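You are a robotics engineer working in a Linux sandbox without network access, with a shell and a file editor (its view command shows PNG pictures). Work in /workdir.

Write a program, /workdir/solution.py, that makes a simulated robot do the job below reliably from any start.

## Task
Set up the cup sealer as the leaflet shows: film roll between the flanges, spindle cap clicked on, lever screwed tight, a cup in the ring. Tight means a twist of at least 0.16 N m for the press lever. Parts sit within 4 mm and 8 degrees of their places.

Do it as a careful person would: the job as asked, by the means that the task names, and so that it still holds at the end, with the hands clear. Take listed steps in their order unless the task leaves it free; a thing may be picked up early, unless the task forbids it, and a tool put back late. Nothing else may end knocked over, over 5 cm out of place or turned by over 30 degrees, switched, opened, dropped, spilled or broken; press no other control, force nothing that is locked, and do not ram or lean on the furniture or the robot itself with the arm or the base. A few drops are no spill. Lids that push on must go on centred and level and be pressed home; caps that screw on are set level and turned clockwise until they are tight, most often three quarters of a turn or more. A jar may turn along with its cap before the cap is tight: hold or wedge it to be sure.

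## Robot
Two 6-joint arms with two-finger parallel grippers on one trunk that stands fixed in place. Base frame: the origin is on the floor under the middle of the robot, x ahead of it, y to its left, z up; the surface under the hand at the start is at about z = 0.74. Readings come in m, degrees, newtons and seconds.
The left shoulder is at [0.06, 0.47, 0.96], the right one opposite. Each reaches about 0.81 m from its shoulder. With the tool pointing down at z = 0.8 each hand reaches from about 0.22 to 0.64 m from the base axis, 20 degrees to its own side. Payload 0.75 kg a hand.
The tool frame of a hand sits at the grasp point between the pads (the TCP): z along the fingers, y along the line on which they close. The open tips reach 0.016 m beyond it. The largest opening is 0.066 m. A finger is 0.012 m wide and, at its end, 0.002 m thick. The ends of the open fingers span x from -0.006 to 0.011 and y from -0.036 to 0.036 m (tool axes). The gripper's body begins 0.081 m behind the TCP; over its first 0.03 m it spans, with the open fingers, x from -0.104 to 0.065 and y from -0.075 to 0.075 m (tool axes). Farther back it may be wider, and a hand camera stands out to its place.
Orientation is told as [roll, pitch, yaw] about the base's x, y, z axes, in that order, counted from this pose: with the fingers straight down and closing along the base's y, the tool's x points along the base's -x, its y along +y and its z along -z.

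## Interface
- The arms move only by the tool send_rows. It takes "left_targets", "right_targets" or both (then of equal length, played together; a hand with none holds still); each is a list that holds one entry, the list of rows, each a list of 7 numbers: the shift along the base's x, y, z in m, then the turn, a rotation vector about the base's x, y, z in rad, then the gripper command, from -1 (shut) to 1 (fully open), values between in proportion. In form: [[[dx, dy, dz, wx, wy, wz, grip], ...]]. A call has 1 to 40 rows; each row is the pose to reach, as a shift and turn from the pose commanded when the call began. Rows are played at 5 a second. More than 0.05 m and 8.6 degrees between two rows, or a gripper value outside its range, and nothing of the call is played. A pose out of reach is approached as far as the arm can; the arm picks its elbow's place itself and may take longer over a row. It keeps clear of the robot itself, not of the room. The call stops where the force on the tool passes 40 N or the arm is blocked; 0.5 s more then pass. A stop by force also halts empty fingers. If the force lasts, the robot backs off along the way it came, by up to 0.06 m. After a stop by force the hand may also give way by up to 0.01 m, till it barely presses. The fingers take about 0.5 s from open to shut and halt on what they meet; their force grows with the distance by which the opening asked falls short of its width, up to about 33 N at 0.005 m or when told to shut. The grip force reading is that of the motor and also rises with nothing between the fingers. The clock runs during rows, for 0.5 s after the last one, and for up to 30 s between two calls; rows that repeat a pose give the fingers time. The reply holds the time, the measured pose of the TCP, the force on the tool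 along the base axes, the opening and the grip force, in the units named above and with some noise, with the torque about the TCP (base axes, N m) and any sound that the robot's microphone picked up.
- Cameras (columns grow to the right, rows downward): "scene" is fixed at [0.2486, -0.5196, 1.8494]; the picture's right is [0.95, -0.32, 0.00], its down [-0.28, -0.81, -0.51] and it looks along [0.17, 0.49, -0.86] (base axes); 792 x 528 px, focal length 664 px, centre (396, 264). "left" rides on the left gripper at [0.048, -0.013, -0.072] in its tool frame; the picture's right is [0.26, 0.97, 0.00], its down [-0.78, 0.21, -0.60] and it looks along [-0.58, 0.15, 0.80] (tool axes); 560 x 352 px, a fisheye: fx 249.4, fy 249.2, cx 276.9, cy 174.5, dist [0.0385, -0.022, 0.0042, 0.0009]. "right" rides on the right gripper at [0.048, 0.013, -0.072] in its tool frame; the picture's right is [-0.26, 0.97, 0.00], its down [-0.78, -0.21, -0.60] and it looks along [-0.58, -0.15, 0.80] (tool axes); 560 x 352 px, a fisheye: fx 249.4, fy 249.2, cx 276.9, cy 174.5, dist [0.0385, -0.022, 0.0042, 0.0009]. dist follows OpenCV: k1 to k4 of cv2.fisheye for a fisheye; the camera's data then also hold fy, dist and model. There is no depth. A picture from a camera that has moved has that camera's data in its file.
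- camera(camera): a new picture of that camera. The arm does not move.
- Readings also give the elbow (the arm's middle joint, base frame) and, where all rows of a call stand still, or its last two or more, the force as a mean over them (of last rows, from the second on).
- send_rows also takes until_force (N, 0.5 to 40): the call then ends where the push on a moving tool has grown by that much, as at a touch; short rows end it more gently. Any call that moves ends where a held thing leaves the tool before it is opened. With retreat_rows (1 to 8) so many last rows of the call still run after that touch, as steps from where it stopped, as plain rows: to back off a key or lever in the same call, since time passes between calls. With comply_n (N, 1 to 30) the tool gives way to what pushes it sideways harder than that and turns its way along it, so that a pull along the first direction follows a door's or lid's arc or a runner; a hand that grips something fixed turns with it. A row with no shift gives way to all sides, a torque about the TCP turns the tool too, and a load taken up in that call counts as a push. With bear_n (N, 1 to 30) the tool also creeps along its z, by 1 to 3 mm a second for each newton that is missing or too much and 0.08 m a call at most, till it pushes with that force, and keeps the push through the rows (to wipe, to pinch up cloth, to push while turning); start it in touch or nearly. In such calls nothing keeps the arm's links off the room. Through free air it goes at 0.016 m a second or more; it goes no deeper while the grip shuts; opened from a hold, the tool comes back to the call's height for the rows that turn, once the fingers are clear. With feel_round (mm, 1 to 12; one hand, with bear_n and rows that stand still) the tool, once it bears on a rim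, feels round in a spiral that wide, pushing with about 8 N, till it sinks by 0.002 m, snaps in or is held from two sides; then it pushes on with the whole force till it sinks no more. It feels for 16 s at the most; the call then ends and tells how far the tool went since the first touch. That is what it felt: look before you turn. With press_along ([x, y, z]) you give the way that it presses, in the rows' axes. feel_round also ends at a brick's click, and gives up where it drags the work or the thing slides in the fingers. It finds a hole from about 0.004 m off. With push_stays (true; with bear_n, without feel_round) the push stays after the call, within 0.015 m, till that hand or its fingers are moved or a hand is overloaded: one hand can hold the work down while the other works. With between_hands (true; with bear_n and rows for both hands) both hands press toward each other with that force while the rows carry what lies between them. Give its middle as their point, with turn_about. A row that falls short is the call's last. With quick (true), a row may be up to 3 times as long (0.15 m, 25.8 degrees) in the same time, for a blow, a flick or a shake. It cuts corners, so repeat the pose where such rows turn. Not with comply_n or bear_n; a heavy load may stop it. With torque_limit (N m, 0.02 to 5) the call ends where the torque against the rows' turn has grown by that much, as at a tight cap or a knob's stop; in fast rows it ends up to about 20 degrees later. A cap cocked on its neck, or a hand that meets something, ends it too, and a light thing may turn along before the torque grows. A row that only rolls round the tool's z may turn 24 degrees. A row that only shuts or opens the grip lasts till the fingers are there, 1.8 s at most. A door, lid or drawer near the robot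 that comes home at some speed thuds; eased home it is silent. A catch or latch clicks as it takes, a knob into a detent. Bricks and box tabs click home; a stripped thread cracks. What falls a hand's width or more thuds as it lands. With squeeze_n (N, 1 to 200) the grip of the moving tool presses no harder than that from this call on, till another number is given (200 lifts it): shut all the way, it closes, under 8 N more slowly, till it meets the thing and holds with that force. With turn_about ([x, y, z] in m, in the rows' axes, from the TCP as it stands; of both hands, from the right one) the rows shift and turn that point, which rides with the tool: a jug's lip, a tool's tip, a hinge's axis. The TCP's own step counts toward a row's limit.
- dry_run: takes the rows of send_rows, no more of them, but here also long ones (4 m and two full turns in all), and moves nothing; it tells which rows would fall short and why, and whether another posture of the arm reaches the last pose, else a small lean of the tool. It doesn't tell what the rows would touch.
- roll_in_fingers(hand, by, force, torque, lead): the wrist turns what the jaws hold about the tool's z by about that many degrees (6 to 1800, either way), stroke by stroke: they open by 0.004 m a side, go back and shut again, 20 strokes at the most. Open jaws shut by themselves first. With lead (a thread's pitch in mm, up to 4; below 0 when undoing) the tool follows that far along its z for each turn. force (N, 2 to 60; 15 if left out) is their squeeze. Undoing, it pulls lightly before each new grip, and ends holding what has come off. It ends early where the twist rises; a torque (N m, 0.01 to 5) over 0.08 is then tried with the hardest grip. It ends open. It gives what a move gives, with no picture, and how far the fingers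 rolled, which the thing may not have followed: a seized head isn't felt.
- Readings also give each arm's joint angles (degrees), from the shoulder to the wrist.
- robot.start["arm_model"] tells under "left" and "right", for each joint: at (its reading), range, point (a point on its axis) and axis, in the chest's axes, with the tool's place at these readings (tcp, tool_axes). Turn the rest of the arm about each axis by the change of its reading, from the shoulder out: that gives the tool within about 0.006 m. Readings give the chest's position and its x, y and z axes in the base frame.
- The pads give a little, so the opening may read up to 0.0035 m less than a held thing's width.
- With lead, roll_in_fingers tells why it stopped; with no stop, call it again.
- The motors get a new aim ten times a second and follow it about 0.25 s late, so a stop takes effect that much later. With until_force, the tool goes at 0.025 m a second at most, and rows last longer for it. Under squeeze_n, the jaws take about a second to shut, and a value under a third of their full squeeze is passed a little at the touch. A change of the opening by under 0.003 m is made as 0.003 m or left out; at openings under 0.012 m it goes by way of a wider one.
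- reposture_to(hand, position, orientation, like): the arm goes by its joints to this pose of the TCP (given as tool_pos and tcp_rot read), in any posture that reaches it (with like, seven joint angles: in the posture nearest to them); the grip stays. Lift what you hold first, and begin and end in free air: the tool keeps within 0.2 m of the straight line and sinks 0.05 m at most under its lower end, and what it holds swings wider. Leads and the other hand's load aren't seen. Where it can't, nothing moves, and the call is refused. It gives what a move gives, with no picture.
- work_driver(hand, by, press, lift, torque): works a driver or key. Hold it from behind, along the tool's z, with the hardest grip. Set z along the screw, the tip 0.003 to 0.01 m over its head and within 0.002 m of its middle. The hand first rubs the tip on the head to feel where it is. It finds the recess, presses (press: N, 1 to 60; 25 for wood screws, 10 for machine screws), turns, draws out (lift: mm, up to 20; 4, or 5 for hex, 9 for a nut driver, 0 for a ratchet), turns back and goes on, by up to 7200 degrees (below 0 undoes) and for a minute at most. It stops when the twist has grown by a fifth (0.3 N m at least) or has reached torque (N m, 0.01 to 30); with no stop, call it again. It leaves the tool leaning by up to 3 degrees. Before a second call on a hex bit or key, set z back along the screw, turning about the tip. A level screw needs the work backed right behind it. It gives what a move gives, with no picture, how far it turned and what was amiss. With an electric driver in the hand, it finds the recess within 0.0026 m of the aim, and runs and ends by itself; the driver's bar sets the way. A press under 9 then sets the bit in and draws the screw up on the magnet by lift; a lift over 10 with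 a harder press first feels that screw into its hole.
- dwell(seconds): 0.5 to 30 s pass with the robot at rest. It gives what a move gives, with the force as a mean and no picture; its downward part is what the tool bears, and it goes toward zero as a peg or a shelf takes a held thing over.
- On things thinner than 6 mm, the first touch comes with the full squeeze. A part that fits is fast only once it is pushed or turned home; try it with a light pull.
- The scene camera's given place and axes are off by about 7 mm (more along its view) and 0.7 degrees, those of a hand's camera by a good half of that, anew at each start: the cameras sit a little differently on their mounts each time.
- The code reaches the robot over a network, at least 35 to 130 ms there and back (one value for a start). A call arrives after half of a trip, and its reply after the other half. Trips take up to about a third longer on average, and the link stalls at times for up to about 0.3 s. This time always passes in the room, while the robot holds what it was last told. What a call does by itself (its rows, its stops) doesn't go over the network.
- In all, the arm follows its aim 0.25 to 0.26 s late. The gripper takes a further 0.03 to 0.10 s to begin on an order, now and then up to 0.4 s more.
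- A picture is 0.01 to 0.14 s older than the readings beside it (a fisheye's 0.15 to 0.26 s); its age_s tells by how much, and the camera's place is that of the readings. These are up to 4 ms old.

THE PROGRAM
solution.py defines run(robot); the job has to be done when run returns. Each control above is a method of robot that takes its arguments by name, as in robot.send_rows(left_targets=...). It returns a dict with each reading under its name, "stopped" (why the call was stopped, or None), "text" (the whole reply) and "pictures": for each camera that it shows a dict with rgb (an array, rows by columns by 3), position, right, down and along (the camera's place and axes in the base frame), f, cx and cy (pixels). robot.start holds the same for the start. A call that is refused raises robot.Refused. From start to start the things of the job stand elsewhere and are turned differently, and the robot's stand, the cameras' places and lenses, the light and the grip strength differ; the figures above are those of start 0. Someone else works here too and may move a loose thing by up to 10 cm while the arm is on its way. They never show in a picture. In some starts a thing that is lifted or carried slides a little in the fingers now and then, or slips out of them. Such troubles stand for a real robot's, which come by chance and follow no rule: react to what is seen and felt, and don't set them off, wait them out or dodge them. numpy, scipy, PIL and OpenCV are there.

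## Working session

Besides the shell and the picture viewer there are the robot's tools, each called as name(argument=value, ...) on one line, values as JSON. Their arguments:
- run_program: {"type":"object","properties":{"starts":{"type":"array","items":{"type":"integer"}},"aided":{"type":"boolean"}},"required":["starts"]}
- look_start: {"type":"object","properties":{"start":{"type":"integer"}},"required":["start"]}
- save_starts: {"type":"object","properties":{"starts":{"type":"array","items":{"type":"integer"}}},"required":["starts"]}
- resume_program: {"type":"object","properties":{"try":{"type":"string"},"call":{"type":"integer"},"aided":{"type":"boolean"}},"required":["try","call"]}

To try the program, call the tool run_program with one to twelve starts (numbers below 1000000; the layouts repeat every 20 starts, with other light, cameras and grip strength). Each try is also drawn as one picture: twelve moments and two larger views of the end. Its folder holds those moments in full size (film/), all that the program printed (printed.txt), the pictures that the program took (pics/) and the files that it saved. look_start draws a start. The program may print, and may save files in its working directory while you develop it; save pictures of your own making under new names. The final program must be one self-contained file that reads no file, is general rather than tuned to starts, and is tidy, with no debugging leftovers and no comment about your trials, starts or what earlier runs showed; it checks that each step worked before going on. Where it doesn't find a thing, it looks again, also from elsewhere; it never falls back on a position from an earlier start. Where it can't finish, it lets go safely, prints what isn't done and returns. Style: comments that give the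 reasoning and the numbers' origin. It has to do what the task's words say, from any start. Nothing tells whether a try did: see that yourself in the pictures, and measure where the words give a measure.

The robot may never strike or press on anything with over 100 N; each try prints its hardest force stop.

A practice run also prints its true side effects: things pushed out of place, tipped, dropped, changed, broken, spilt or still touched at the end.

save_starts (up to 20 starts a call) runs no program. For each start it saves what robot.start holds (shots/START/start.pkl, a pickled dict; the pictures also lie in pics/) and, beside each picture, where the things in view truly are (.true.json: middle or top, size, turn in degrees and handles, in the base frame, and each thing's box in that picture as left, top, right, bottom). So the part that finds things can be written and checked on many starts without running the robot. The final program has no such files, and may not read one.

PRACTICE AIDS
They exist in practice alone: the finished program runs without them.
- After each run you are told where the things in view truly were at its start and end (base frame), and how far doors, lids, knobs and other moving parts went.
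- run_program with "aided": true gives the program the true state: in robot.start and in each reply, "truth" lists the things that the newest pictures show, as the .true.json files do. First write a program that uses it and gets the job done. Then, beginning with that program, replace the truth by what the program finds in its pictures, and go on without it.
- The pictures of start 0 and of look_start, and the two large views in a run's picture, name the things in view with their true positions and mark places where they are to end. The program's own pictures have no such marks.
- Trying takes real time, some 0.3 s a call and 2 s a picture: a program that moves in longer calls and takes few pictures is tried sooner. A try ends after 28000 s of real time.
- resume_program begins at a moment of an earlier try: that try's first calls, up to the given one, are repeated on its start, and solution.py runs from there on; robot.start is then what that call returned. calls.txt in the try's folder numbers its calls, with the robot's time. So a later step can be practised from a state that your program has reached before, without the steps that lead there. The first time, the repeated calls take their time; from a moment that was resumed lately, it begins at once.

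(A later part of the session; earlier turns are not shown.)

```bash
cd /workdir && cat mont.py; ls runs/061_start413/pics | grep png | tr '\n' ' '; echo; cat runs/061_start413/pics/$(ls runs/061_start413/pics | grep json | tail -1); cat src/h_hand.py
```

```text
import sys
from PIL import Image, ImageDraw
def mont(files, out, cols, scale=1.0, labels=None):
    ims=[Image.open(f).convert('RGB') if isinstance(f,str) else f for f in files]
    w=int(max(i.width for i in ims)*scale); h=int(max(i.height for i in ims)*scale)
    rows=(len(ims)+cols-1)//cols
    M=Image.new('RGB',(w*cols,h*rows))
    for k,i in enumerate(ims):
        i=i.resize((int(i.width*scale),int(i.height*scale)),Image.LANCZOS)
        ImageDraw.Draw(i).text((3,3),str(labels[k] if labels else k),fill=(255,255,0))
        M.paste(i,(k%cols*w,k//cols*h))
    M.save(out)
if __name__=='__main__':
    mont(sys.argv[4:],sys.argv[1],int(sys.argv[2]),float(sys.argv[3]),[f.split('/')[-1] for f in sys.argv[4:]])
000_left.png 000_right.png 000_scene.png 001_scene.png 002_right.png 003_left.png 009_right.png 012_right.png 015_right.png 018_right.png 020_right.png 023_right.png 025_right.png 028_right.png 030_right.png 034_left.png 038_left.png 042_left.png 045_left.png 047_left.png 050_left.png 052_left.png 055_left.png 057_left.png 061_right.png 064_right.png 066_right.png 071_right.png 073_right.png 076_left.png 078_left.png 094_right.png 097_right.png 098_right.png 101_right.png 105_left.png 108_left.png 121_left.png 125_left.png 127_left.png 129_left.png 137_left.png 139_left.png 143_right.png 145_right.png 147_right.png 152_right.png 157_right.png 159_left.png 161_left.png 170_right.png 173_right.png 177_left.png 182_left.png 191_left.png 193_left.png 197_right.png 199_right.png 201_right.png 205_right.png 208_right.png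 210_left.png 213_left.png 224_right.png 226_right.png 228_right.png 231_right.png 233_right.png 237_right.png 239_right.png 241_left.png 243_left.png 255_right.png 257_right.png 261_left.png 263_left.png 265_left.png 269_left.png 274_left.png 276_right.png 278_right.png 289_left.png 291_left.png 294_left.png 296_left.png 299_left.png 304_left.png 306_left.png 308_right.png 311_right.png 319_left.png 321_left.png 323_left.png 325_left.png 328_left.png 334_left.png 337_left.png 339_right.png 341_right.png 354_left.png 357_left.png 362_right.png 372_right.png 375_right.png 380_left.png 382_left.png 386_left.png 390_left.png 393_left.png 396_right.png 399_right.png 408_left.png 410_left.png 412_left.png 414_left.png 416_left.png 421_left.png 424_left.png 426_right.png 428_right.png 438_left.png 440_left.png 442_left.png 444_left.png 446_left.png 451_left.png 454_left.png 456_right.png 460_right.png 471_left.png 473_left.png 475_left.png 477_left.png 632_left.png 634_left.png 
{"position": [0.4425, 0.2456, 1.1506], "right": [0.8197, 0.3456, 0.4568], "down": [-0.3525, -0.3242, 0.8779], "along": [0.4515, -0.8806, -0.1439], "f": 249.4, "cx": 276.9, "cy": 174.5, "fy": 249.2, "dist": [0.0385, -0.022, 0.0042, 0.0009], "model": "fisheye", "age_s": 0.169}# ---------------------------------------------------------------- moving a hand

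OPEN, FULL_SQUEEZE = 0.066, 200
STIFFNESS = np.array([135, 50, 230, 40, 60, 20])  # N m per rad: the motors' torque against how far they lag
PARK = {side: inverse(side, pose(DOWN, (0.28, SHOULDER[side][1], 1.15))) for side in SENSE}


class Stopped(Trouble):
    """The robot ended a move by itself."""


class Friction:
    """How far each joint's command must lead for the joint to move: a sag, plus a dead band in the way it goes.

    Per joint, a Kalman filter learns (sag, sag per N m of gravity, dead band) from where each move ends."""

    def __init__(self):
        self.x = np.array([[0, 0, 0, 0, 0, 0], [0, -0.13, -0.1, -0.25, -0.13, -0.04],
                           [0.16, 0.9, 0.42, 0.15, 0.28, 0.2]]).T * DEG
        doubt = np.array([[0.1, 0.3, 0.2, 0.15, 0.15, 0.15], [0.001, 0.04, 0.05, 0.2, 0.2, 0.2],
                          [0.05, 0.15, 0.1, 0.06, 0.08, 0.08]]).T * DEG
        self.P, self.bounds = doubt[:, :, None] ** 2 * np.eye(3), (self.x - 6 * doubt, self.x + 6 * doubt)

    def lead(self, moment, way):
        return self.x[:, 0] + self.x[:, 1] * moment + self.x[:, 2] * way

    def doubt(self, angles):
        self.P[:, 0, 0] += np.square(angles)

    def learn(self, moment, way, lead):
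        miss = lead - self.lead(moment, way)
        for j in np.flatnonzero(np.abs(way) > 0.99):
            h = np.array([1, moment[j], way[j]])
            # Friction differs by about 0.1 degrees from move to move; a miss far beyond that is more likely a touch.
            total = h @ self.P[j] @ h + (0.1 * DEG) ** 2
            total *= max(1.0, abs(miss[j]) / (3 * math.sqrt(total)))
            gain = self.P[j] @ h / total
            self.x[j] += gain * miss[j]
            self.P[j] -= np.outer(gain, gain) * total
        self.x = np.clip(self.x, *self.bounds)


class Hand:
    """One arm. Poses are the true ones of the fingers; postures are true joint angles unless named as read."""

    def __init__(self, robot, side, room, calibration):
        self.robot, self.side, self.room, self.calibration = robot, side, room, calibration
        self.friction = Friction()
        self.grip, self.squeeze = OPEN, FULL_SQUEEZE  # the opening asked for, and the limit on its force
        self.held = self.grips = None  # the part in the fingers, and the family of the grip last taken
        self.command = None  # the pose last commanded, to which rows are relative
        self.adrift = False  # a stop leaves that pose known only roughly
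        self.missed = []  # the tool poses of grips that have failed
        self.clicked = self.jarred = False  # whether a click was heard, and whether a thud or a stop has come
        self.other = None
        self.note(robot.start)
        self.mount, self.wood = fit_mount(side, View(robot.start["pictures"][side]), self.opening), None

    # -- readings

    def call(self, control, **arguments):
        try:
            reply = getattr(self.robot, control)(**arguments)
        except self.robot.Refused as refusal:
            raise Trouble("the robot refused a move: %s" % refusal) from None
        self.other.note(reply)
        self.note(reply)
        self.clicked |= any(sound in str(reply.get("heard")) for sound in ("snap", "click"))
        self.jarred |= "thud" in str(reply.get("heard")) or bool(reply.get("stopped"))

    def note(self, reply):
        side = self.side
        self.reply = reply
        self.opening = reply[side + "_opening"]
        self.force = np.array(reply[side + "_ft_force"], float)
        turn = Rotation.from_euler("xyz", reply[side + "_tcp_rot"], degrees=True).as_matrix() @ DOWN
        self.read = np.radians(reply[side + "_joint angles"])[[0, 1, 3, 4, 5, 6]]
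        self._sharpen(pose(turn, reply[side + "_tool_pos"]), 0.05 * DEG, 0.035 * DEG)
        self.announce()

    def announce(self):
        """Tell the room where this arm and its load are."""
        tool, (shoulder, _, elbow, wrist, _, _), _ = chain(self.side, self.q)
        own = {self.side + " hand": (hand_shape(self.opening), tool),
               self.side + " forearm": (LIMB, frame(wrist - elbow, EY, elbow)),
               self.side + " upper arm": (LIMB, frame(elbow - shoulder, EY, shoulder))}
        if self.held is not None:
            self.held.pose = self.tool @ self.held.in_hand
            own[self.held.name] = (self.held.shape, self.held.pose)
        self.room.things.update(own)
        self.room.own[self.side] = tuple(own)

    def _sharpen(self, T, turn_doubt, joint_doubt):
        """Joint angles come rounded to 0.1 degrees, or 1 mm at the hand; a read pose gives them more finely."""
        F = forward(self.side, self.read)
        weights = 1 / np.array([turn_doubt] * 3 + [0.1 * MM] * 3)
        J = jacobian(self.side, self.read, F[:3, 3]) * weights[:, None]
        miss = np.r_[rot_vector(T[:3, :3] @ F[:3, :3].T), T[:3, 3] - F[:3, 3]] * weights
        self.read = self.read + np.linalg.solve(J.T @ J + np.eye(6) / joint_doubt ** 2, J.T @ miss)

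    @property
    def q(self):
        return self.read + self.calibration.errors(self.side, self.read)

    @property
    def tool(self):
        return self.calibration.tool(self.side, self.read)

    def parked(self):
        return effort(self.q - PARK[self.side]) < 0.08

    def at_width(self):
        """Whether the fingers stand at the width that they should meet; the pads give by up to 3.5 mm."""
        width = self.grips.width
        return max(width - 0.0045, 0.2 * width) < self.opening < width + 0.004

    def holds(self):
        return self.held is not None and self.at_width()

    def posture(self, T):
        return inverse(self.side, T @ inv(self.calibration.hand(self.side)))

    def balls(self):
        if self.held is None:
            return hand_balls(self.side, max(self.opening, self.grip))
        own = self.held.shape.balls
        return np.r_[hand_balls(self.side, self.opening), np.c_[apply(self.held.in_hand, own[:, :3]), own[:, 3]]]

    def look(self):
        """A picture that knows what is in its way, and has its true pose from the sealer in it."""
        view = View(self.robot.camera(camera=self.side)["pictures"][self.side])
        self._sharpen(view.given @ inv(MOUNT[self.side]), 0.02 * DEG, 0.1 * DEG)
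        view.usable &= ~finger_mask(view, self.mount, self.opening)
        view.blockers = {name: thing for name, thing in self.room.things.items() if not name.startswith(self.side)}
        view.wood, view.read = self.wood, {hand.side: hand.read for hand in (self, self.other)}
        self.calibration.learn(self.side, self.read, self.mount, view)
        view.blockers["sealer"] = self.room.things["sealer"] = (SEALER, self.calibration.sealer())
        return view

    # -- motion

    def reposture(self, q):
        """Go by the robot's own joint move, which also makes the commanded pose known."""
        T = forward(self.side, q)
        angles = Rotation.from_matrix(T[:3, :3] @ DOWN).as_euler("xyz", degrees=True)
        self.call("reposture_to", hand=self.side, position=T[:3, 3].tolist(), orientation=angles.tolist(),
                  like=np.insert(np.degrees(q), 2, 0).tolist())
        self.command = T

    def send(self, commands, **options):
        """Play commanded postures as rows, with more rows put in where a step is near the limit of 0.05 m or 8.6 degrees."""
        poses, last = [], self.command
        for T in forward_many(self.side, np.array(commands))[0]:
            distance, angle = apart(last, T)
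            count = int(max(distance / 0.047, angle / (8 * DEG))) + 1
            poses += [between(last, T, (k + 1) / count) for k in range(count)]
            last = T
        for first in range(0, len(poses), 40):
            batch = poses[first:first + 40]
            rows = [[*(T[:3, 3] - self.command[:3, 3]).tolist(), *rot_vector(T[:3, :3] @ self.command[:3, :3].T).tolist(),
                     min(1.0, self.grip / OPEN * 2 - 1)] for T in batch]
            self.call("send_rows", **{self.side + "_targets": [rows]}, **options)
            self.command = batch[-1]
            if self.reply["stopped"]:
                # The robot now holds the arm where it is, so its command lies above it by the sag.
                self.command, self.adrift = forward(self.side, self.aim(self.read)), True
                self.friction.doubt(0.3 * DEG)
                raise Stopped("the %s arm was stopped: %s" % (self.side, self.reply["stopped"]))

    def strain(self, q, push=(0, 0, 0)):
        """How far the joints give under the held part's weight and under a push with the tool."""
        tool = forward(self.side, q)
        torque = jacobian(self.side, q, tool[:3, 3])[3:].T @ push
        if self.held is not None:
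            torque += jacobian(self.side, q, apply(tool @ self.held.in_hand, self.held.centre))[5] * self.held.weight
        return np.clip(torque / STIFFNESS, -0.1, 0.1)  # a longer lead gives no more torque, and reads as being blocked

    def aim(self, q, way=0.0, push=(0, 0, 0)):
        """The command that takes the joints, going this way, to a read posture."""
        return q + self.friction.lead(moments(self.side, q), way) + self.strain(q, push)

    def follow(self, path, push=None, ease=True):
        """Follow postures, one a row, leading each joint by its friction; with ease the lead is then taken back.

        A push, even one of zero, says that the hand may touch something; it builds up over the first rows."""
        path = np.array(path) - [self.calibration.errors(self.side, q) for q in path]
        # Under 0.01 degrees a row, a joint's creep inside its dead band keeps up with less than the full lead.
        ways = np.clip(np.diff(np.r_[[self.read if push is None else path[0]], path], axis=0) / (0.01 * DEG), -1, 1)
        forces = np.zeros((len(path), 3)) + (0 if push is None else push)
        commands = [self.aim(path[k], ways[k], forces[k] * min(1.0, (k + 1) / 4)) for k in range(len(path))]
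        self.friction.doubt(0.02 * DEG + 0.15 * DEG * min(1.0, effort(path[-1] - self.read) / 0.3))
        self.send(commands + [self.aim(path[-1], way, forces[-1]) for way in (ways[-1], ways[-1], 0)] * ease)
        if push is None:
            self.friction.learn(moments(self.side, path[-1]), ways[-1], commands[-1] - self.strain(path[-1]) - self.read)
            # Friction doesn't explain so wide a miss; the robot may have cut the command short to keep clear of itself.
            self.adrift |= effort(path[-1] - self.read) > 0.015

    def travel(self, goal, haste=1.0, narrow=True):
        """Go to a posture by a path that keeps clear of everything known; the narrower the path, the slower."""
        if self.adrift:
            self.adrift = False
            self.reposture(self.aim(self.read))
            self.friction.doubt(0.3 * DEG)
        for margin, speed in ((0.025, 0.16), (0.02, 0.13), (0.014, 0.08), (0.008, 0.04))[:4 if narrow else 1]:
            corners = self.room.route(self.side, self.q, goal, self.balls(), margin)
            if corners is not None:
                break
        else:
            raise NoPath("no free path for the %s arm" % self.side)
        try:
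            self.follow([a + (b - a) * share for a, b in zip(corners, corners[1:])
                         for share in eased(max(effort(b - a), 0.35 * np.abs(b - a).max()) / (speed * haste))])
        except Stopped:
            # Stretched out, the arm stops for its own friction; anywhere else it has met something or lost its load.
            if self.read[2] > WELL_BENT + 10 * DEG or haste < 0.3 or (self.held is not None and not self.holds()):
                raise
            self.travel(goal, haste / 2)

    def park(self):
        """Go and wait over the hand's own side of the table. At the start both hands are above all that stands on it."""
        if self.command is None:
            self.reposture(PARK[self.side])
        elif not self.parked():
            self.travel(PARK[self.side])

    def trace(self, poses, push=None, ease=True):
        path = self.posture(np.array(poses))
        if slack(path).min() < -6 * DEG:
            raise Trouble("a straight move of the %s hand leaves its reach" % self.side)
        self.follow(path, push, ease)

    def line(self, T, speed=0.06, start=None, push=None):
        """Go to a pose in a straight line, from where the hand is or from start."""
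        start = self.tool if start is None else start
        distance, angle = apart(start, T)
        shares = eased(max(distance, 0.15 * angle) / speed)
        self.trace([between(start, T, share) for share in (shares if push is None else np.r_[0, shares])], push)

    def wiggle(self, T, point, way, radius, force):
        """Press a point of the tool frame along a way while it circles about where pose T has it and rocks about the way."""
        side = frame(way, np.roll(way, 1))[:3, :3]
        angles = np.arange(33) * 2 * math.pi / 10
        sizes = radius * np.minimum(1, np.minimum(angles, angles[::-1]) / 3)
        self.trace([shift(size * side @ (math.cos(a), math.sin(a), 0))
                    @ turned(T, way * 4 * size * math.sin(0.62 * a), apply(T, point))
                    for a, size in zip(angles, sizes)], force * way)

    def press(self, T, way, force):
        """Press hard at a pose. The push circles about its way, as a steady one sticks. Up and down the arm gives by 7 mm
        for each newton, so a fingertip, which may slide, circles with hardly more than the joints' friction."""
        angles, sway = np.arange(15) * math.pi / 3, 2.0 if self.held is None else 0.18 * force
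        sizes = sway * np.r_[np.ones(13), 0.5, 0]
        pushes = np.c_[sizes * np.cos(angles), sizes * np.sin(angles), np.full(15, force)]
        self.trace([T] * 15, pushes @ frame(way, np.roll(way, 1))[:3, :3].T, ease=False)

    def settle(self, T, point=(0, 0, 0), tolerance=1.0 * MM, along=None, tries=6):
        """Bring a point of the tool frame to where pose T has it, by the readings; errors along a given axis count little.

        A joint lands about 0.1 degrees off its aim, so the last millimetre is left to as few joints as will do."""
        goal = apply(T, point)
        weights = np.eye(6) * ([0.03] * 3 + [1] * 3)  # a degree weighs like half a millimetre
        if along is not None:
            weights[3:, 3:] -= 0.8 * np.outer(along, along)
        for attempt in range(tries + 1):
            tool, q = self.tool, self.q
            miss = weights @ np.r_[rot_vector(T[:3, :3] @ tool[:3, :3].T), goal - apply(tool, point)]
            if attempt and norm(miss) > 0.01:
                raise Trouble("something holds the %s hand back" % self.side)
            if norm(miss) < tolerance or attempt == tries:
                return
            J = weights @ jacobian(self.side, q, apply(tool, point))
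            options = []
            for use in grid(*[(False, True)] * 6)[1:]:
                step = np.zeros(6)
                step[use] = np.linalg.solve(J[:, use].T @ J[:, use] + 1e-5 * np.eye(use.sum()), J[:, use].T @ miss)
                options.append((norm(miss - J @ step) ** 2 + np.square(J[:, use] * 0.09 * DEG).sum(), step))
            step = min(options, key=lambda option: option[0])[1]
            self.follow([q + step * share for share in eased(effort(step) / 0.03)])

    def set_grip(self, opening, rows=3):
        """Move the fingers only, with the arm's command in the middle of its dead bands, so that it pushes nowhere."""
        self.grip = opening
        self.send([self.aim(self.read)] * rows)

    def shut(self, grips):
        """Close the fingers for a grip of this family; a gentle one takes longer."""
        options = {"squeeze_n": grips.squeeze} if grips.squeeze != self.squeeze else {}
        self.grip, self.grips, self.squeeze = 0.0, grips, grips.squeeze
        self.send([self.aim(self.read)] * (6 if grips.squeeze == FULL_SQUEEZE else 15), **options)

    def swing(self, T, centre, angles, push=None, ease=True):
        """Turn pose T about an upright line, clockwise from the first of two angles to the second."""
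        first, last = angles
        shares = np.r_[0, eased(abs(last - first) / (40 * DEG))]
        self.trace([turned(T, -EZ * (first + (last - first) * share), centre) for share in shares], push, ease)

    def torque(self, centre):
        """What the motors give, joints' friction and all, to turn the hand clockwise about an upright line."""
        poses = np.array([turned(self.tool, -EZ * a, centre) for a in (-0.01, 0.01)])
        rates = np.diff(self.posture(poses), axis=0)[0] / 0.02
        wrench = np.r_[self.reply[self.side + "_wrist_torque"], self.force]
        return -wrench @ jacobian(self.side, self.read, forward(self.side, self.read)[:3, 3]) @ rates


def eased(seconds):
    """The shares of a move, one for each row of 0.2 s, starting and ending gently."""
    count = max(1, math.ceil(seconds / 0.2))
    speeds = np.minimum(np.minimum(np.arange(count + min(count - 1, 2)), np.arange(count + min(count - 1, 2))[::-1]) + 1, 3)
    return np.cumsum(speeds) / speeds.sum()


def viewpoints(hand, target, ways, distances, costs=0.0):
    """Postures from which the hand's camera looks at a point, which then shows just beyond the open fingertips.

    The best come first: by the cost given for each way, by how near they look from and by how far the arm must go."""
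    rolls = twists(np.outer(np.arange(0, 360, 15) * DEG, (0, 0, 1, 0, 0, 0)))
    centring = pose(rot(swing(unit((0, -0.15, 1)), EZ))) @ inv(hand.mount)
    eyes = np.array([[frame(way, np.array([0.3, 1, 0.1]), target - unit(way) * d) for d in distances] for way in ways])
    Q = hand.posture(eyes[:, :, None] @ rolls @ centring)
    costs = (np.reshape(costs, (-1, 1, 1)) + 2 * np.array(distances)[:, None] + 0.5 * effort(Q - hand.q)
             + 0.1 * np.abs(Q[..., 3]) + 3 * np.maximum(WELL_BENT - Q[..., 2], 0))
    reached = slack(Q) > 3 * DEG
    Q = Q[reached][np.argsort(costs[reached])[:600]]
    return Q[hand.room.gaps(hand.side, Q, hand_balls(hand.side, OPEN)) > 0.03] if len(Q) else Q
```

```bash
cd /workdir && cat src/k_kit.py; cat src/dbg.py
```

```text
# ---------------------------------------------------------------- how each part is held and where it belongs

STAND_OFF, LIFT, RUN_UP = 0.06, 0.06, 0.025  # back from a grip, up from the table, and before a seat's mouth


class Grips:
    """Tool poses in a part's frame that all meet the same width. Each option is (the point between the pads that
    lies `reach` short of the fingertips, the way the fingers point, the line on which they close, reach, cost)."""

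    def __init__(self, width, opening, options, in_bore=False, squeeze=FULL_SQUEEZE):
        self.width, self.opening, self.in_bore, self.squeeze = width * MM, opening * MM, in_bore, squeeze
        middle = 3.5 * MM * in_bore  # a fingertip's middle is that far beside the TCP, which matters only where it's snug
        self.poses = np.array([frame(along, side * np.array(across, float), np.array(point) * MM)
                               @ shift((-middle, 0, reach * MM - TIP))
                               for point, along, across, reach, _ in options for side in (-1, 1)])
        self.costs = np.repeat([option[-1] for option in options], 2)


def leaning(way, toward, degrees):
    return math.cos(degrees * DEG) * np.array(way) + math.sin(degrees * DEG) * np.array(toward)


def across_axis(width, opening, heights, leans, reaches, squeeze=FULL_SQUEEZE):
    """Grips across a round part's axis. heights and reaches map to their costs; a lean is toward the part's z."""
    options = [((0, 0, z), leaning(-EX, EZ, lean), EY, reach, heights[z] + reaches[reach] + 0.001 * abs(lean))
               for z in heights for lean in leans for reach in reaches]
    return Grips(width, opening, options, squeeze=squeeze)


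def stations(first, last):
    """Distances from one to another, so close together that the hand's camera can't pass a fork unnoticed between two."""
    return np.linspace(first, last, max(4, int(abs(first - last) / 0.015) + 2))


class Seat:
    """A part's place in the sealer's frame and the way it goes in. Distances count back from the place: at `mouth`
    the part meets what takes it, and from `safe` on it stays there when let go. `nose` is the point of the part
    that goes in first. The run-up is reached from `aside`. `others` are (place, worth) that will do as well.
    A screw is safe only after a clockwise `turn`. A `railed` place lies between two rails. On a long way the part
    has so much `play` to each side."""

    def __init__(self, place, way, mouth, safe=0.0, nose=(0, 0, 0), aside=(0, 0, 0), others=(), turn=0, railed=False, play=0):
        self.place, self.way, self.mouth, self.safe, self.turn = place, np.array(way, float), mouth * MM, safe * MM, turn
        self.nose, self.aside, self.railed, self.play = np.array(nose) * MM, np.array(aside) * MM, railed, play * MM
        self.places, self.worths = zip((place, 2.0), *others)

    def short_by(self, distance, variant=0):
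        return shift(-self.way * distance) @ self.places[variant]

    def approach(self, variant):
        """The places through which the part goes until it is safe."""
        run = [self.short_by(d, variant) for d in stations(self.mouth + RUN_UP, self.safe)]
        turns = [run[-1] @ pose(rot_z(-a * DEG)) for a in range(20, self.turn + 1, 20)]
        return np.array([shift(self.aside) @ run[0]] * bool(self.aside.any()) + run + turns)


def on_spindle(y, nose, outward=False, safe=None, slant=0):
    """A seat on the spindle for a part whose origin comes to y and whose leading face lies `nose` beyond that."""
    place = frame(-EY if outward else EY, EZ, np.array([SPINDLE_X, y, SPINDLE_Z]) * MM)
    mouth = y + nose - SPINDLE_TIP
    others = [(turned(place, EZ * slant * DEG, apply(place, EZ * nose * MM)), 0.8)] if slant else []
    return Seat(place, EY, mouth, 0 if safe is None else mouth - safe, (0, 0, nose), others=others, play=1.3)


def in_forks(fork, height, either_way, aside):
    """A seat for a rod whose axis comes to lie so high over the floor of two forks' slots."""
    place = frame(EY, EZ, np.array([fork[0], 0, fork[1] + height]) * MM)
    return Seat(place, -EZ, 15, aside=aside, others=[(place @ pose(rot_y(math.pi)), 2.0)] * either_way)


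def upright(x, z):
    return shift(np.array([x, 0, z]) * MM)


# Below, lengths are in mm and follow from the shapes; heights on the table and on the rests are measured in pictures.
# Weights are in N, from size and material. Grips that cost 0.5 and more are those for a part that has fallen.

def make_flange(name, seat):
    part = Part(name, FLANGE, {"orange": np.r_[round_about(34, 2, 16), round_about(15, 13, 6)]},
                [lying(47.7, -2)], [standing(), standing(20, True)], rest=(44, 120, 26))
    part.flat = 2 * MM
    by_rim = Grips(4, 26, [((r, 0, 2), leaning(-EX, EY, lean), EZ, 10, 0.015 * (r - 31))
                           for r in (31, 34, 37, 40) for lean in range(-75, 76, 15)])
    by_hub = across_axis(37, 54, {14: 0}, range(-70, -19, 10), {5: 0.1, 8: 0})
    through_bore = Grips(33, 44, [((27.7, 0, 2), leaning(EZ, EY, lean), EX, 6, 0.5 + 0.006 * abs(lean))
                                  for lean in range(-45, 46, 15)], in_bore=True)
    return part.goes(seat, 0.4, by_rim, by_hub, through_bore)


def make_roll():
    paint = {"film": np.r_[on_axis(-58, 58) + (0, 16, 0), on_axis(-58, 58) - (0, 16, 0)], "teal": on_axis(-15, 25, 4)}
    part = Part("film roll", ROLL, paint, [lying(36)], [lying(28.5), standing(65)], rest=(100, 56, 12))
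    part.ends_alike = True
    grips = across_axis(57.5, 66, {0: 0, -15: 0.1, 15: 0.1, -30: 0.25, 30: 0.25}, range(-50, 51, 10), {14: 0})
    return part.goes(on_spindle(SPINDLE_ROOT - 85, 65, safe=90), 1.5, grips)


def make_cap():
    part = Part("cap", CAP, {"black": np.r_[round_about(10, 6, 6), round_about(10, 20, 6)]},
                [lying(28)], [lying(18.5), standing()], rest=(40, 44, 12))
    part.ends_alike, part.hollow, part.fastening = True, True, "click"
    part.buttons, part.spread = np.zeros((1, 3)), 0.0
    from_behind = across_axis(37, 56, {12: 0}, range(10, 71, 10), {7: 0.1, 11: 0})
    from_mouth = across_axis(37, 56, {15: 0.5}, range(-75, 1, 15), {7: 0.1, 11: 0})
    return part.goes(on_spindle(SPINDLE_ROOT - 196.4, 26.4), 0.2, from_behind, from_mouth)


def rod_grips(width):
    heights = {0: 0, -25: 0.1, 25: 0.1, -58: 0.35, 58: 0.35}  # off its middle, a rod's weight turns it in the pads
    return across_axis(width, width + 14, heights, range(-45, 46, 15), {3: 0.4, 5: 0.2, 9: 0})


def make_roller():
    part = Part("roller", ROLLER, {"grey": on_axis(-85, 85, 16)}, [lying(26)], [lying(8)], rest=(90, 34, 20), glints=True)
    return part.goes(in_forks(LOW_FORK, 5.7, True, (-30, 0, 10)), 1.0, rod_grips(15))


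def make_winder():
    part = Part("winder", WINDER, {"blue": np.r_[on_axis(-72, 72, 12), round_about(8, -100, 6)]},
                [lying(26)], [lying(11, -2.3)], rest=(90, 34, 20))
    return part.goes(in_forks(TOP_FORK, 4.6, False, (0, 0, 0)), 0.5, rod_grips(16))


def make_pan():
    paint = {"grey": np.r_[grid((-38, -13, 13, 38), (-42, -14, 14, 42), [5]), grid([-51], (-16, 0, 16), [31])]}
    part = Part("pan", PAN, paint, [standing()], is_round=False)
    part.buttons, part.spread = np.array([(-52.5, -19, 26), (-52.5, 0, 23.5), (-52.5, 19, 26)]) * MM, OPEN
    # The pan is set down between the rails as far in as the tray lets the hand go; at 160 mm it barely stands on the base.
    # It is kept just above the base, as it would tip over the base's edge if its tab were pressed down.
    part.entry = Seat(upright(-130, 14), -EZ, 8, aside=(-20, 0, 12), railed=True,
                      others=[(upright(-140, 14), 1.5), (upright(-150, 14), 0.9), (upright(-159, 14), 0.5)])
    across_tab = Grips(49, 66, [((-51, 0, 26), leaning(-EZ, EX, lean), EY, 6, 0) for lean in range(-40, 61, 5)])
    walls = (((-51, 0, 26), EX), ((45, 0, 12), EX), ((0, -48, 12), EY), ((0, 48, 12), EY))
    by_wall = Grips(2.6, 22, [(point, leaning(-EZ, np.cross(EZ, across), lean), across, 6, 0.25)
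                              for lean in range(-45, 46, 15) for point, across in walls])
    return part.goes(Seat(upright(RAIL_BACK - 48.5, 13.3), EX, 95, 55), 0.7, across_tab, by_wall)


def make_ring():
    part = Part("ring", RING, {"grey": round_about(50.5, 20, 24)}, [standing()], [standing(20, True)])
    part.flat = 10 * MM
    by_lip = Grips(11, 30, [((50.5, 0, 17), leaning(-EZ, EY, lean), EX, 5, 0.003 * abs(lean))
                            for lean in range(-45, 46, 15)])
    by_skirt = Grips(4.5, 24, [((47.3, 0, 2), leaning(EZ, EY, lean), EX, 4, 0.5) for lean in range(-30, 31, 15)])
    return part.goes(Seat(upright(HOLE_X, TRAY_TOP - 6.3), -EZ, 8), 0.6, by_lip, by_skirt)


def make_cup():
    part = Part("cup", CUP, {"grey": np.r_[round_about(46, 104, 16), on_axis(5, 95, 5), round_about(25, 50, 8)]},
                [standing()], [lying(27.8, 10.9), standing(104.5, True)])
    by_rim = Grips(4, 24, [((46, 0, 102), leaning(-EZ, EY, lean), EX, 7, 0.003 * abs(lean))
                           for lean in range(-45, 46, 15)])
    by_foot = across_axis(58, 66, {5: 0.5}, range(30, 91, 15), {5: 0}, squeeze=2)  # squeezed across, its thin wall cracks
    return part.goes(Seat(upright(HOLE_X, TRAY_TOP + 14.2 - 102), -EZ, 102, 12), 0.1, by_rim, by_foot)


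def make_lever():
    part = Part("lever", LEVER, {"red": on_axis(135, 192, 6), "grey": on_axis(52, 120, 6)},
                [lying(7, 3), standing(4)], glints=True)
    part.fastening = "thread"
    # The lever's stud of 15 mm drops 6 mm into the boss before its thread begins.
    part.entry = Seat(upright(BOSS_X, BOSS_TOP - 7.5), -EZ, 6, turn=40)
    by_handle = across_axis(29.4, 50, {142: 0, 158: 0.1, 174: 0.2}, range(-60, 1, 10), {7: 0.15, 11: 0})
    by_shank = across_axis(15.5, 31, {85: 0, 108: 0}, range(-60, 1, 10), {5: 0.2, 8: 0.05})
    return part.goes(Seat(upright(BOSS_X, BOSS_TOP - 16.5), -EZ, 15, 9), 1.2, by_handle, by_shank)


def make_parts():
    """The parts in the leaflet's order. From its root, the spindle takes a flange of 20 mm, the roll of 130 mm,
    the other flange and the cap."""
    return [make_flange("inner flange", on_spindle(SPINDLE_ROOT - 20, 20, safe=23, slant=6)), make_roll(),
            make_flange("outer flange", on_spindle(SPINDLE_ROOT - 150, 0, True, safe=24)), make_cap(),
            make_roller(), make_winder(), make_pan(), make_ring(), make_cup(), make_lever()]


def make_block():
    """The wooden block in or beside which the lever comes; it only has to be kept clear of."""
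    return Part("block", BLOCK, {"brown": grid((-27, -9, 9, 27), (-27, -9, 9, 27), [48])}, [standing()], is_round=False)



# ---- development hooks
import pickle, traceback, time, resource
WALL={}; T0=time.time()
def usage(): return 'wall %.0f cpu %.0f rss %.0f MB '%(time.time()-T0,time.process_time(),resource.getrusage(0).ru_maxrss/1024)+' '.join('%s %.0f'%kv for kv in WALL.items())
from PIL import Image, ImageDraw
np.set_printoptions(precision=1, suppress=True, linewidth=200)
class DBG:
    c=0
    def skip(): DBG.c+=1; return DBG.c%3!=1
    n=0; robot=None; t=0; bench=None; log=open('log.txt','w')
def say(*a): print('%6.1f'%DBG.t,*a,file=DBG.log,flush=True)
def dump(fit,label):
    ims=[]
    for o,sure in fit.found:
        v=o.view; im=cv2.resize(v.rgb,None,fx=1.5,fy=1.5,interpolation=cv2.INTER_CUBIC).copy()
        for p,s in zip(o.pixels,sure):
            q=(p+.5)*1.5-.5; cv2.circle(im,(int(q[0]*16),int(q[1]*16)),11,(0,255,0) if s>.5 else (255,0,255),-1,cv2.LINE_AA,4)
        f=getattr(v,'fit',None)
        if f is not None and f is not fit:
            for o2,sure2 in f.found:
                for p in o2.pixels:
                    q=(p+.5)*1.5-.5; cv2.circle(im,(int(q[0]*16),int(q[1]*16)),8,(0,200,255),-1,cv2.LINE_AA,4)
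        ims.append(im[::-1,::-1])
    if ims:
        DBG.n+=1; I=Image.fromarray(np.concatenate(ims,axis=1)); ImageDraw.Draw(I).text((3,3),'%d %s'%(DBG.n,label),fill=(255,255,0)); I.save('f%03d.jpg'%DBG.n,quality=88)
    return DBG.n
_track=track; DBG.on=False
def track(views,shape,*a,**k):
    f=_track(views,shape,*a,**k)
    if DBG.on and shape is not SEALER:
        import sys
        fr=sys._getframe(1); fr=fr.f_back if fr.f_code.co_name.startswith('<') else fr; who=fr.f_code.co_name+'<'+fr.f_back.f_code.co_name
        if 'find' not in who and 'adopt' not in who and not (who.startswith('check_hold') and k.get('x',1) and DBG.skip()): say('  fit f%03d'%dump(f,who),who,'share %.2f agree %.2f (%s) z'%(f.share,f.agreement,' '.join('%.2f/%.0f'%(a/max(b,1),b) for a,b in zip(f.supports,f.sizes))),f.x,'sealer',' '.join('-' if getattr(v,'fit',None) is None else '%.2f/%.0f'%(v.fit.share,v.fit.support) for v in views))
    return f
_note=Hand.note
def note(self,r):
    _note(self,r); DBG.t=r['time']
    extra=[l for l in r['text'].split('\n') if l and not l.startswith(('time','left','right','chest','stops so far'))]
    if extra and DBG.on and self.side=='left': say('  TEXT',' | '.join(extra)[:300])
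Hand.note=note
def wrapm(cls,name,after):
    f=getattr(cls,name)
    def g(self,*a,**k):
        r=f(self,*a,**k)
        if DBG.on: after(self,r,*a,**k)
        return r
    setattr(cls,name,g)
def err(h,T): return (h.tool[:3,3]-T[:3,3])*1000
wrapm(Hand,'line',lambda h,r,T,*a,**k: say('  line',h.side[0],'err',err(h,T),'F',h.force,'q',(h.q/DEG).round()))
wrapm(Hand,'settle',lambda h,r,T,*a,**k: say('  settle',err(h,T)))
wrapm(Hand,'wiggle',lambda h,r,T,p,w,rad,F: say('  wiggle',rad,F,err(h,T),'F',h.force))
wrapm(Hand,'travel',lambda h,r,q,*a,**k: say('  travel',h.side[0],(q/DEG).round(),'err',(h.q-q)/DEG))
wrapm(Hand,'set_grip',lambda h,r,*a,**k: say('  grip %.1f force %.1f'%(h.opening*1000,h.reply[h.side+'_finger_force'])))
wrapm(Guide,'enter',lambda g,r: say(' enter',r,'depth %.1f'%((g.seat.mouth-g.short)*1000)))
wrapm(Guide,'slide',lambda g,r,end,*a: say(' slide to %.1f: short %.1f'%(end*1000,g.short*1000)))
_cg=choose_grip
def choose_grip(hands,part,seat):
    r=_cg(hands,part,seat)
    if r[1] and __import__('sys')._getframe(1).f_code.co_name=='pick': say('choose',part.name,'%.2f'%r[0],r[1].side,part.grips.index(r[2]),'p',r[3][:3,3]*1000,'z',r[3][:3,2])
    return r
_cho=choose_handover
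def choose_handover(giver,seat):
    r=_cho(giver,seat)
    if r[2]: say('handover',giver.held.name,'%.2f'%r[0],'from',giver.side,'at',r[1][:3,3]*1000,r[1][:3,2],'family',giver.held.grips.index(r[2]),'p',r[3][:3,3]*1000,'z',r[3][:3,2])
    return r
_cs=choose_slide
def choose_slide(hands,part,short):
    r=_cs(hands,part,short)
    if r[2]: say('slide',part.name,'%.2f'%r[0],'to %.0f'%(r[1]*1000),r[2].side,part.grips.index(r[3]),'p',r[4][:3,3]*1000,'z',r[4][:3,2])
    return r

class Counter:
    def __init__(s,r,n=0): s.r=r; s.n=n; s.start=r.start; s.Refused=r.Refused
    def __getattr__(s,k):
        f=getattr(s.r,k)
        def g(**a):
            s.n+=1; t=time.time(); r=f(**a); WALL[k]=WALL.get(k,0)+time.time()-t; return r
        return g
def snap(b,name):
    H={h.side:dict(mount=h.mount,wood=h.wood,command=h.command,grip=h.grip,held=h.held and h.held.name,fr=vars(h.friction),missed=h.missed,reply={k:v for k,v in h.reply.items() if k!='pictures'}) for h in b.hands}
    st=dict(n=b.robot.n,cal=vars(b.calibration),H=H,parts={p.name:(p.pose,p.in_hand) for p in b.parts+[b.block]},more={p.name:(p.origin,p.fastened) for p in b.parts},things={k:(vars(s),T) for k,(s,T) in b.room.things.items()})
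    pickle.dump(st,open('%s.pkl'%name.replace(' ','_'),'wb')); say('SNAP',name,'call',b.robot.n,usage())
def restore(robot,path):
    import glob
    st=pickle.load(open(glob.glob('/workdir/runs/'+path+'.pkl')[0],'rb'))
    b=Job.__new__(Job); b.robot=Counter(robot,st['n']); b.robot.start=dict(st['H']['left']['reply'],pictures=pickle.load(open('/workdir/shots/0/start.pkl','rb'))['pictures']); b.room=Room(); b.calibration=Calibration(); vars(b.calibration).update(st['cal'])
    b.parts,b.block=make_parts(),make_block(); P={p.name:p for p in b.parts+[b.block]}
    for k,(pose_,ih) in st['parts'].items(): P[k].pose,P[k].in_hand=pose_,ih
    for k,(o,f) in st.get('more',{}).items(): P[k].origin,P[k].fastened=o,f
    for k,(v,T) in st['things'].items():
        s=Shape.__new__(Shape); vars(s).update(v); b.room.things[k]=({'sealer':SEALER,'leaflet':LEAFLET,'furniture':FURNITURE}.get(k) or (P[k].shape if k in P else s),T)
    b.hands=[Hand(b.robot,side,b.room,b.calibration) for side in ('right','left')]
    for h,o in (b.hands,b.hands[::-1]):
        d=st['H'][h.side]; h.other=o; h.mount,h.wood,h.command,h.grip=d['mount'],d['wood'],d['command'],d['grip']; h.held=P.get(d['held']); vars(h.friction).update(d["fr"]); h.missed=d.get("missed",[]); h.announce()
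    DBG.on=True; b.P=P; b.whim=0
    return b
def fresh(robot):
    b=Job(Counter(robot)); b.survey(); DBG.on=True; snap(b,'survey'); b.P={p.name:p for p in b.parts}; return b
wrapm(Poke,'__init__',lambda k,r,h,part,short: say('poke',part.name,h.side,'merit %.2f rating %.2f short %.0f end %.0f'%(k.merit,k.rating,short*1000,k.end*1000),k.path[0][:3,2],k.path[-1][:3,2]))

wrapm(Job,'measure',lambda b,r,h,p,*a: say('MEASURE',p.name,'short %.1f aside %.1f tilt %.1f'%tuple(np.array(b.miss(p))/(MM,MM,DEG))))
wrapm(Hand,'torque',lambda h,r,c: say('  torque %.2f'%r))
wrapm(Guide,'catch_thread',lambda g,r: say(' thread caught',r,'short %.1f'%(g.short*1000)))
_cst=choose_stroke
def choose_stroke(hands,part):
    r=_cst(hands,part); say('stroke %.0f'%(r[0]/DEG),r[1].side,'p',r[2][:3,3]*1000,'z',r[2][:3,2]); return r
_print=print
def print(*a,**k):
    if "file" in k: _print(*a,**k)
    if 'file' not in k: say('PRINT',*a, '|', '<'.join(f.name for f in traceback.extract_tb(__import__('sys').exc_info()[2])[::-1]))
_install=Job.install
def install(b,p):
    DBG.on=True; snap(b,p.name); say('=====',p.name); _install(b,p)
Job.install=install
_init=Bench.__init__
Bench.__init__=lambda b,robot: _init(b,robot if isinstance(robot,Counter) else Counter(robot))
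def rest_from(b,names):
    try:
        for n in names: b.install(b.P[n])
        snap(b,'end')
    except Trouble as t: print('FAILED',t)
    b.clear_away()

wrapm(Room,'route',lambda room,r,side,a,b,balls,m: m<0.024 and say('  ROUTE margin',m,r and len(r)))
wrapm(Guide,'tuck',lambda g,r,s: say(' tuck',err(g.hand,g.tool(s))))

_ch=Job.check_hold
def check_hold(b,hand,views):
    if len(views)>1:
        DBG.k=getattr(DBG,'k',0)+1
        vs=[dict(vars(v),source=None,maps={},colours=None,usable=np.packbits(v.usable),rgb=cv2.imencode('.png',v.rgb)[1],blockers={k:(vars(s),T) for k,(s,T) in v.blockers.items()},fit=None,
                 move=hand.tool@inv(b.calibration.tool(hand.side,v.read[hand.side]))) for v in views]
    before=hand.held.in_hand; r=_ch(b,hand,views)
    d=hand.held.in_hand@inv(before); say('  HOLD',r,'turn',rot_vector(d[:3,:3])/DEG,'shift',d[:3,3]*1000)
    if len(views)>1: pickle.dump(dict(views=vs,tool=hand.tool,before=before,after=hand.held.in_hand,name=hand.held.name),open('hold%02d.pkl'%DBG.k,'wb'))
    return r
Job.check_hold=check_hold

for _n in ('find_near','find_anywhere','find_in_seat','find_on_sealer'):
    wrapm(Bench,_n,lambda b,r,p,_n=_n: say('FIND',_n,p.name,r,*((p.middle*1000,p.pose[:3,2]*100) if r else ())))
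_adopt=Bench.adopt
def adopt(b,part,views,places,*a):
    seen=[]; f0=part.fit; part.fit=lambda *a: (seen.append(f0(*a)),seen[-1])[1]
    r=_adopt(b,part,views,places,*a); del part.fit
    if seen:
        f=max(seen,key=lambda f:f.agreement*(f.support>30)); say('  adopt f%03d'%dump(f,'adopt'),len(seen),'best agree %.2f share %.2f colour %.2f support %.0f'%(f.agreement,f.share,f.colour,f.support),apply(f.pose,part.centre)*1000)
    return r
Bench.adopt=adopt
_find=Finder.find
def find(s,part,others,fallen):
    f=_find(s,part,others,fallen)
    if fallen and f: say('  finder f%03d'%dump(f,'finder'),'share %.2f colour %.2f score %.2f'%(f.share,f.colour,f.score))
    return f
Finder.find=find
wrapm(Hand,'press',lambda h,r,T,way,force: say('  press',force,'err',err(h,T),'F',h.force,'clicked',h.clicked))
_review=Job.review; DBG.force=False
def review(b):
    if DBG.force and any(p.fastened and not p.done for p in b.parts): b.hands[0].jarred=True
    if any(h.jarred for h in b.hands):
        say('REVIEW'); _review(b); say('REVIEWED left:',len(b.left()),b.left()[0].name)
Job.review=review
```

```bash
cd /workdir && P=runs/061_start413/pics; python3 mont.py tmp/m.png 4 0.72 $P/308_right.png $P/311_right.png $P/319_left.png $P/321_left.png $P/339_right.png $P/341_right.png $P/354_left.png $P/357_left.png $P/362_right.png $P/372_right.png $P/375_right.png $P/396_right.png $P/399_right.png $P/408_left.png $P/410_left.png $P/426_right.png $P/428_right.png $P/438_left.png $P/440_left.png $P/456_right.png; cat src/e_models.py
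```

```text
# ---------------------------------------------------------------- the things, measured in pictures (mm)

TABLE = 0.74

# The sealer's frame: origin under the middle of its base, x to its back, y to its left.
SEALER_RISE = 1.7  # of that origin over the table
SPINDLE_X, SPINDLE_Z, SPINDLE_TIP, SPINDLE_ROOT, SPINDLE_R = 129.8, 312.6, -107.4, 79.2, 11.7
HOLE_X, TRAY_TOP = -112.9, 135.0
BOSS_X, BOSS_TOP, BODY_TOP = 43.5, 265.1, 241.7
LOW_FORK, TOP_FORK = (-40.0, 157.4), (-4.4, 265.0)  # x and z of the floor of the slot
RAIL_FRONT, RAIL_BACK = -159.6, -62.4


def sealer_shape():
    s = Shape(4.0).box((-174, 174), (-109.5, 109.5), (0, 12.5))  # the base
    # The body is open at the front, under a brow between two side walls.
    front, back, inner, outer, top, face, brow = -29.6, 162.8, 79.2, 84.3, BODY_TOP, -14.3, 189.0
    s.box((face, back), (-outer, outer), (brow, top), edges=False)
    s.box((66, back), (-outer, outer), (12.5, top), edges=False)
    s.line((face, -inner, brow), (face, inner, brow), (face, inner, top), (face, -inner, top), (face, -inner, brow))
    s.line((back, -outer, top), (back, outer, top))
    for side in (-1, 1):
        ys = (side * inner, side * outer)
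        s.circle((-160, side * 97.4, 13.5), 3.8).circle((160, side * 97.4, 13.5), 3.8)  # screw heads
        s.box((front, back), ys, (12.5, top), edges=False)  # a side wall
        s.line(*[(x, ys[1], z) for x, z in ((front, 12.5), (back, 12.5), (back, top), (front, top), (front, 12.5))])
        s.line(*[(x, ys[0], z) for x, z in ((66, 12.5), (front, 12.5), (front, top), (face, top))])
        s.box((-104.2, front), ys, (119.9, TRAY_TOP))  # the tray's guide
        for (x, floor), foot in ((LOW_FORK, TRAY_TOP), (TOP_FORK, top)):
            s.box((x - 10.2, x + 10.2), ys, (foot, floor))
            for prong in (-1, 1):
                s.box((x + prong * 4.8, x + prong * 10.2), ys, (floor, floor + 15.2))
        s.box((RAIL_FRONT, RAIL_BACK), (side * 52.2, side * 55.2), (12.5, 17.8))  # a rail for the pan
    s.box((RAIL_BACK, RAIL_BACK + 3), (-55.2, 55.2), (12.5, 17.8))  # the pan's stop
    s.box((101.2, 159.1), (inner, outer), (top, 341.3))  # the plate that bears the spindle
    s.tube((SPINDLE_TIP, SPINDLE_ROOT), SPINDLE_R, at=(SPINDLE_X, SPINDLE_Z), axis=1)
    s.tube((top, BOSS_TOP), 13.5, at=(BOSS_X, 0)).circle((BOSS_X, 0, BOSS_TOP), 5.3)  # the boss for the lever
    s.box((-178.4, -24.6), (-78.8, 78.8), (128, TRAY_TOP), bore=(HOLE_X, 0, 51))  # the tray
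    return s.circle((HOLE_X, 0, TRAY_TOP), 51).circle((HOLE_X, 0, 128), 51)


SEALER = sealer_shape()

# The parts. Round ones have their axis along z; upright ones have their origin in the middle of their foot.
FLANGE = Shape(2.0).tube((0, 4), 44.2, 13.2).tube((4, 20), 18.5, 13.2, rims=(1,)).circle((0, 0, 4), 18.5)
ROLL = Shape(2.5).tube((-65, 65), 28.8, 13)
CAP = Shape(1.5).tube((0, 26.4), 18.4).circle((0, 0, 26.4), 12.2)
ROLLER = Shape(2.0).tube((-77, 77), 7.6).tube((-91, 91), 3.4)
WINDER = Shape(2.0).tube((-77, 77), 7.9).tube((-91, 91), 3.7).tube((-108.5, -90.5), 14.6)
RING = Shape(2.5).tube((8, 20), 56, 45, rims=(1,)).circle((0, 0, 8), 56).tube((0, 8), 49.5, 45, rims=(0,))
LEVER = (Shape(2.0).tube((0, 15), 4.6, rims=(0,)).tube((15, 126), 7.7, rims=(0,))
         .tube((126, 132), (10, 14.7), rims=(0,)).tube((132, 194), 14.7, rims=()).tube((194, 200), (14.7, 10), rims=(1,)))
BLOCK = Shape(2.5).box((-35, 35), (-35, 35), (0, 50), bore=(0, 0, 8)).circle((0, 0, 50), 8)


def cup_shape():
    s = Shape(2.5, clear=True).tube((0, 102), (28.3, 45), rims=(0,), solid=False).ring((0, 2), 28.3)
    for low in range(0, 102, 17):
        outer = 28.3 + (45 - 28.3) * (low + 17) / 102
        s.ring((low, low + 17), outer, outer - 3.5)
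    return s.ring((102, 104.5), 48, 44).circle((0, 0, 104), 48).circle((0, 0, 104.5), 44)


def pan_shape():
    s = Shape(2.5).box((-46, 46), (-49.5, 49.5), (0, 1.5), edges=False)
    s.box((-52.5, -50), (-24.5, 24.5), (0.5, 31.7))  # the tab
    for side in (-1, 1):
        s.box((side * 46, side * 44), (-49.5, 49.5), (0, 15), edges=False)
        s.box((-46, 46), (side * 49.5, side * 47.5), (0, 15), edges=False)
        for x, y, z in ((46, 49.2, 15), (43.4, 46.5, 1.8), (46, 49.2, 0)):  # rim, floor and foot, short of the round corners
            s.line((side * x, 4 - y, z), (side * x, y - 4, z)).line((4 - x, side * y, z), (x - 4, side * y, z))
    return s


CUP, PAN = cup_shape(), pan_shape()


# The leaflet is an A3 sheet that leans back by 30 degrees; its frame's z runs up the sheet from the middle of its foot.
LEAFLET = Shape(8.0).box((0, 0.5), (-211, 211), (0, 298))
LEAFLET_LEAN = pose(rot_y(30 * DEG))

# The table and the robot's platform with the two arms' feet, in the base frame.
FURNITURE = (Shape().box((190, 1500), (-1500, 1500), (600, TABLE / MM), edges=False)
             .box((-250, 180), (-595, 595), (790, 838), edges=False))
for _y in (-470, 470):
    FURNITURE.tube((838, 865), 105, at=(60, _y), rims=()).tube((865, 1010), 65, at=(60, _y), rims=())


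TIP = 0.016  # the fingertips reach this far beyond the TCP
FINGER_BALLS = 28  # so many of the hand's balls, the first ones, are those of the fingers


def hand_balls(side, opening):
    """Balls (x, y, z, radius) that enclose the hand. All but those of the fingers include 4 mm to spare."""
    finger = np.array([(1, 1, 13, 2.5), (6, 1, 13, 2.5), (-2, 3.5, 5, 3.5), (8, 3.5, 5, 3.5), (-5, 6, -5, 4.7),
                       (9.5, 6, -5, 4.7), (-7.5, 9.5, -17, 7), (10.5, 9.5, -17, 7), (-10, 13.5, -33, 11),
                       (12, 13.5, -33, 11), (-12, 14.5, -50, 13), (18, 14.5, -50, 13), (-12, 14.5, -68, 13),
                       (14, 14.5, -68, 13)]) + (0, opening * 500, 0, 0)
    rail = [(x, y, -90, 18) for x in (-10, 6) for y in range(-63, 64, 21)]
    motor = [(0, -12, -117, 30), (0, 12, -117, 30), (0, 0, -150, 36), (0, 0, -200, 46)]
    cameras = [(-82, -6, -112, 29), (-82, 6, -112, 29), (-48, 0, -120, 29),
               (52, 13 * SENSE[side], -80, 18), (40, 13 * SENSE[side], -97, 18)]
    return np.r_[finger, finger * (1, -1, 1, 1), rail, motor, cameras] * MM


def hand_shape(opening):
    """The hand as boxes: what it hides from the other hand's camera, and what the other arm has to keep clear of."""
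    s, pad = Shape(), opening * 500
    for xs, ys, zs in (((-7, 12), (0, 6), (0, 16)), ((-14, 16), (0, 15), (-20, 0)), ((-25, 30), (2, 25), (-81, -20))):
        for side in (-1, 1):
            s.box(xs, side * (pad + np.array(ys)), zs, edges=False)
    return (s.box((-24, 20), (-77, 77), (-104, -76), edges=False).box((-107, 0), (-31, 31), (-140, -85), edges=False)
            .box((0, 66), (-28, 28), (-112, -66), edges=False).ring((-245, -100), 42))


LIMB = Shape().ring((-30, 300), 40)  # a forearm or an upper arm


def finger_shape(opening):
    """The three straight edges by which each open finger stands out in its own hand's picture."""
    s = Shape(2.0)
    for side in (-1, 1):
        s.line(*[(x, side * (y + opening * 500), z) for x, y, z in
                 ((16.9, 20.0, -27.1), (8.5, 0.3, 16.0), (-1.3, -0.2, 14.7), (-22.5, 5.6, -45.1))])
    return s


# Two convex bodies that enclose a finger (x, distance from the pad, z): its point and its root.
FINGER_BODIES = (
    ((8.5, 0, 16), (-1.5, -0.3, 15), (8.5, 1.5, 16), (-1.5, 1.5, 15), (22, 3, -36), (19, 24, -35), (-25, 6, -52),
     (-25, 24, -52)),
    tuple((x, y, z) for x, z in ((19, -33), (28, -38), (30.5, -45), (28, -52), (25, -80), (-25, -80), (-25, -52))
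          for y in (4.5, 24.5)))


def finger_mask(view, mount, opening):
    mask = np.zeros(view.usable.shape, np.uint8)
    share = np.linspace(0, 1, 7)[:, None, None, None]
    for side in (-1, 1):
        for body in FINGER_BODIES:
            corners = (np.array(body) + (0, opening * 500, 0)) * (1, side, 1) * MM
            points = apply(inv(mount), (corners[:, None] * share + corners[None] * (1 - share)).reshape(-1, 3))
            pixels = view.project(points[points[:, 2] > 0])
            cv2.fillConvexPoly(mask, cv2.convexHull(np.rint(pixels).astype(np.int32)), 1)
    return cv2.dilate(mask, np.ones((7, 7), np.uint8)) > 0
```

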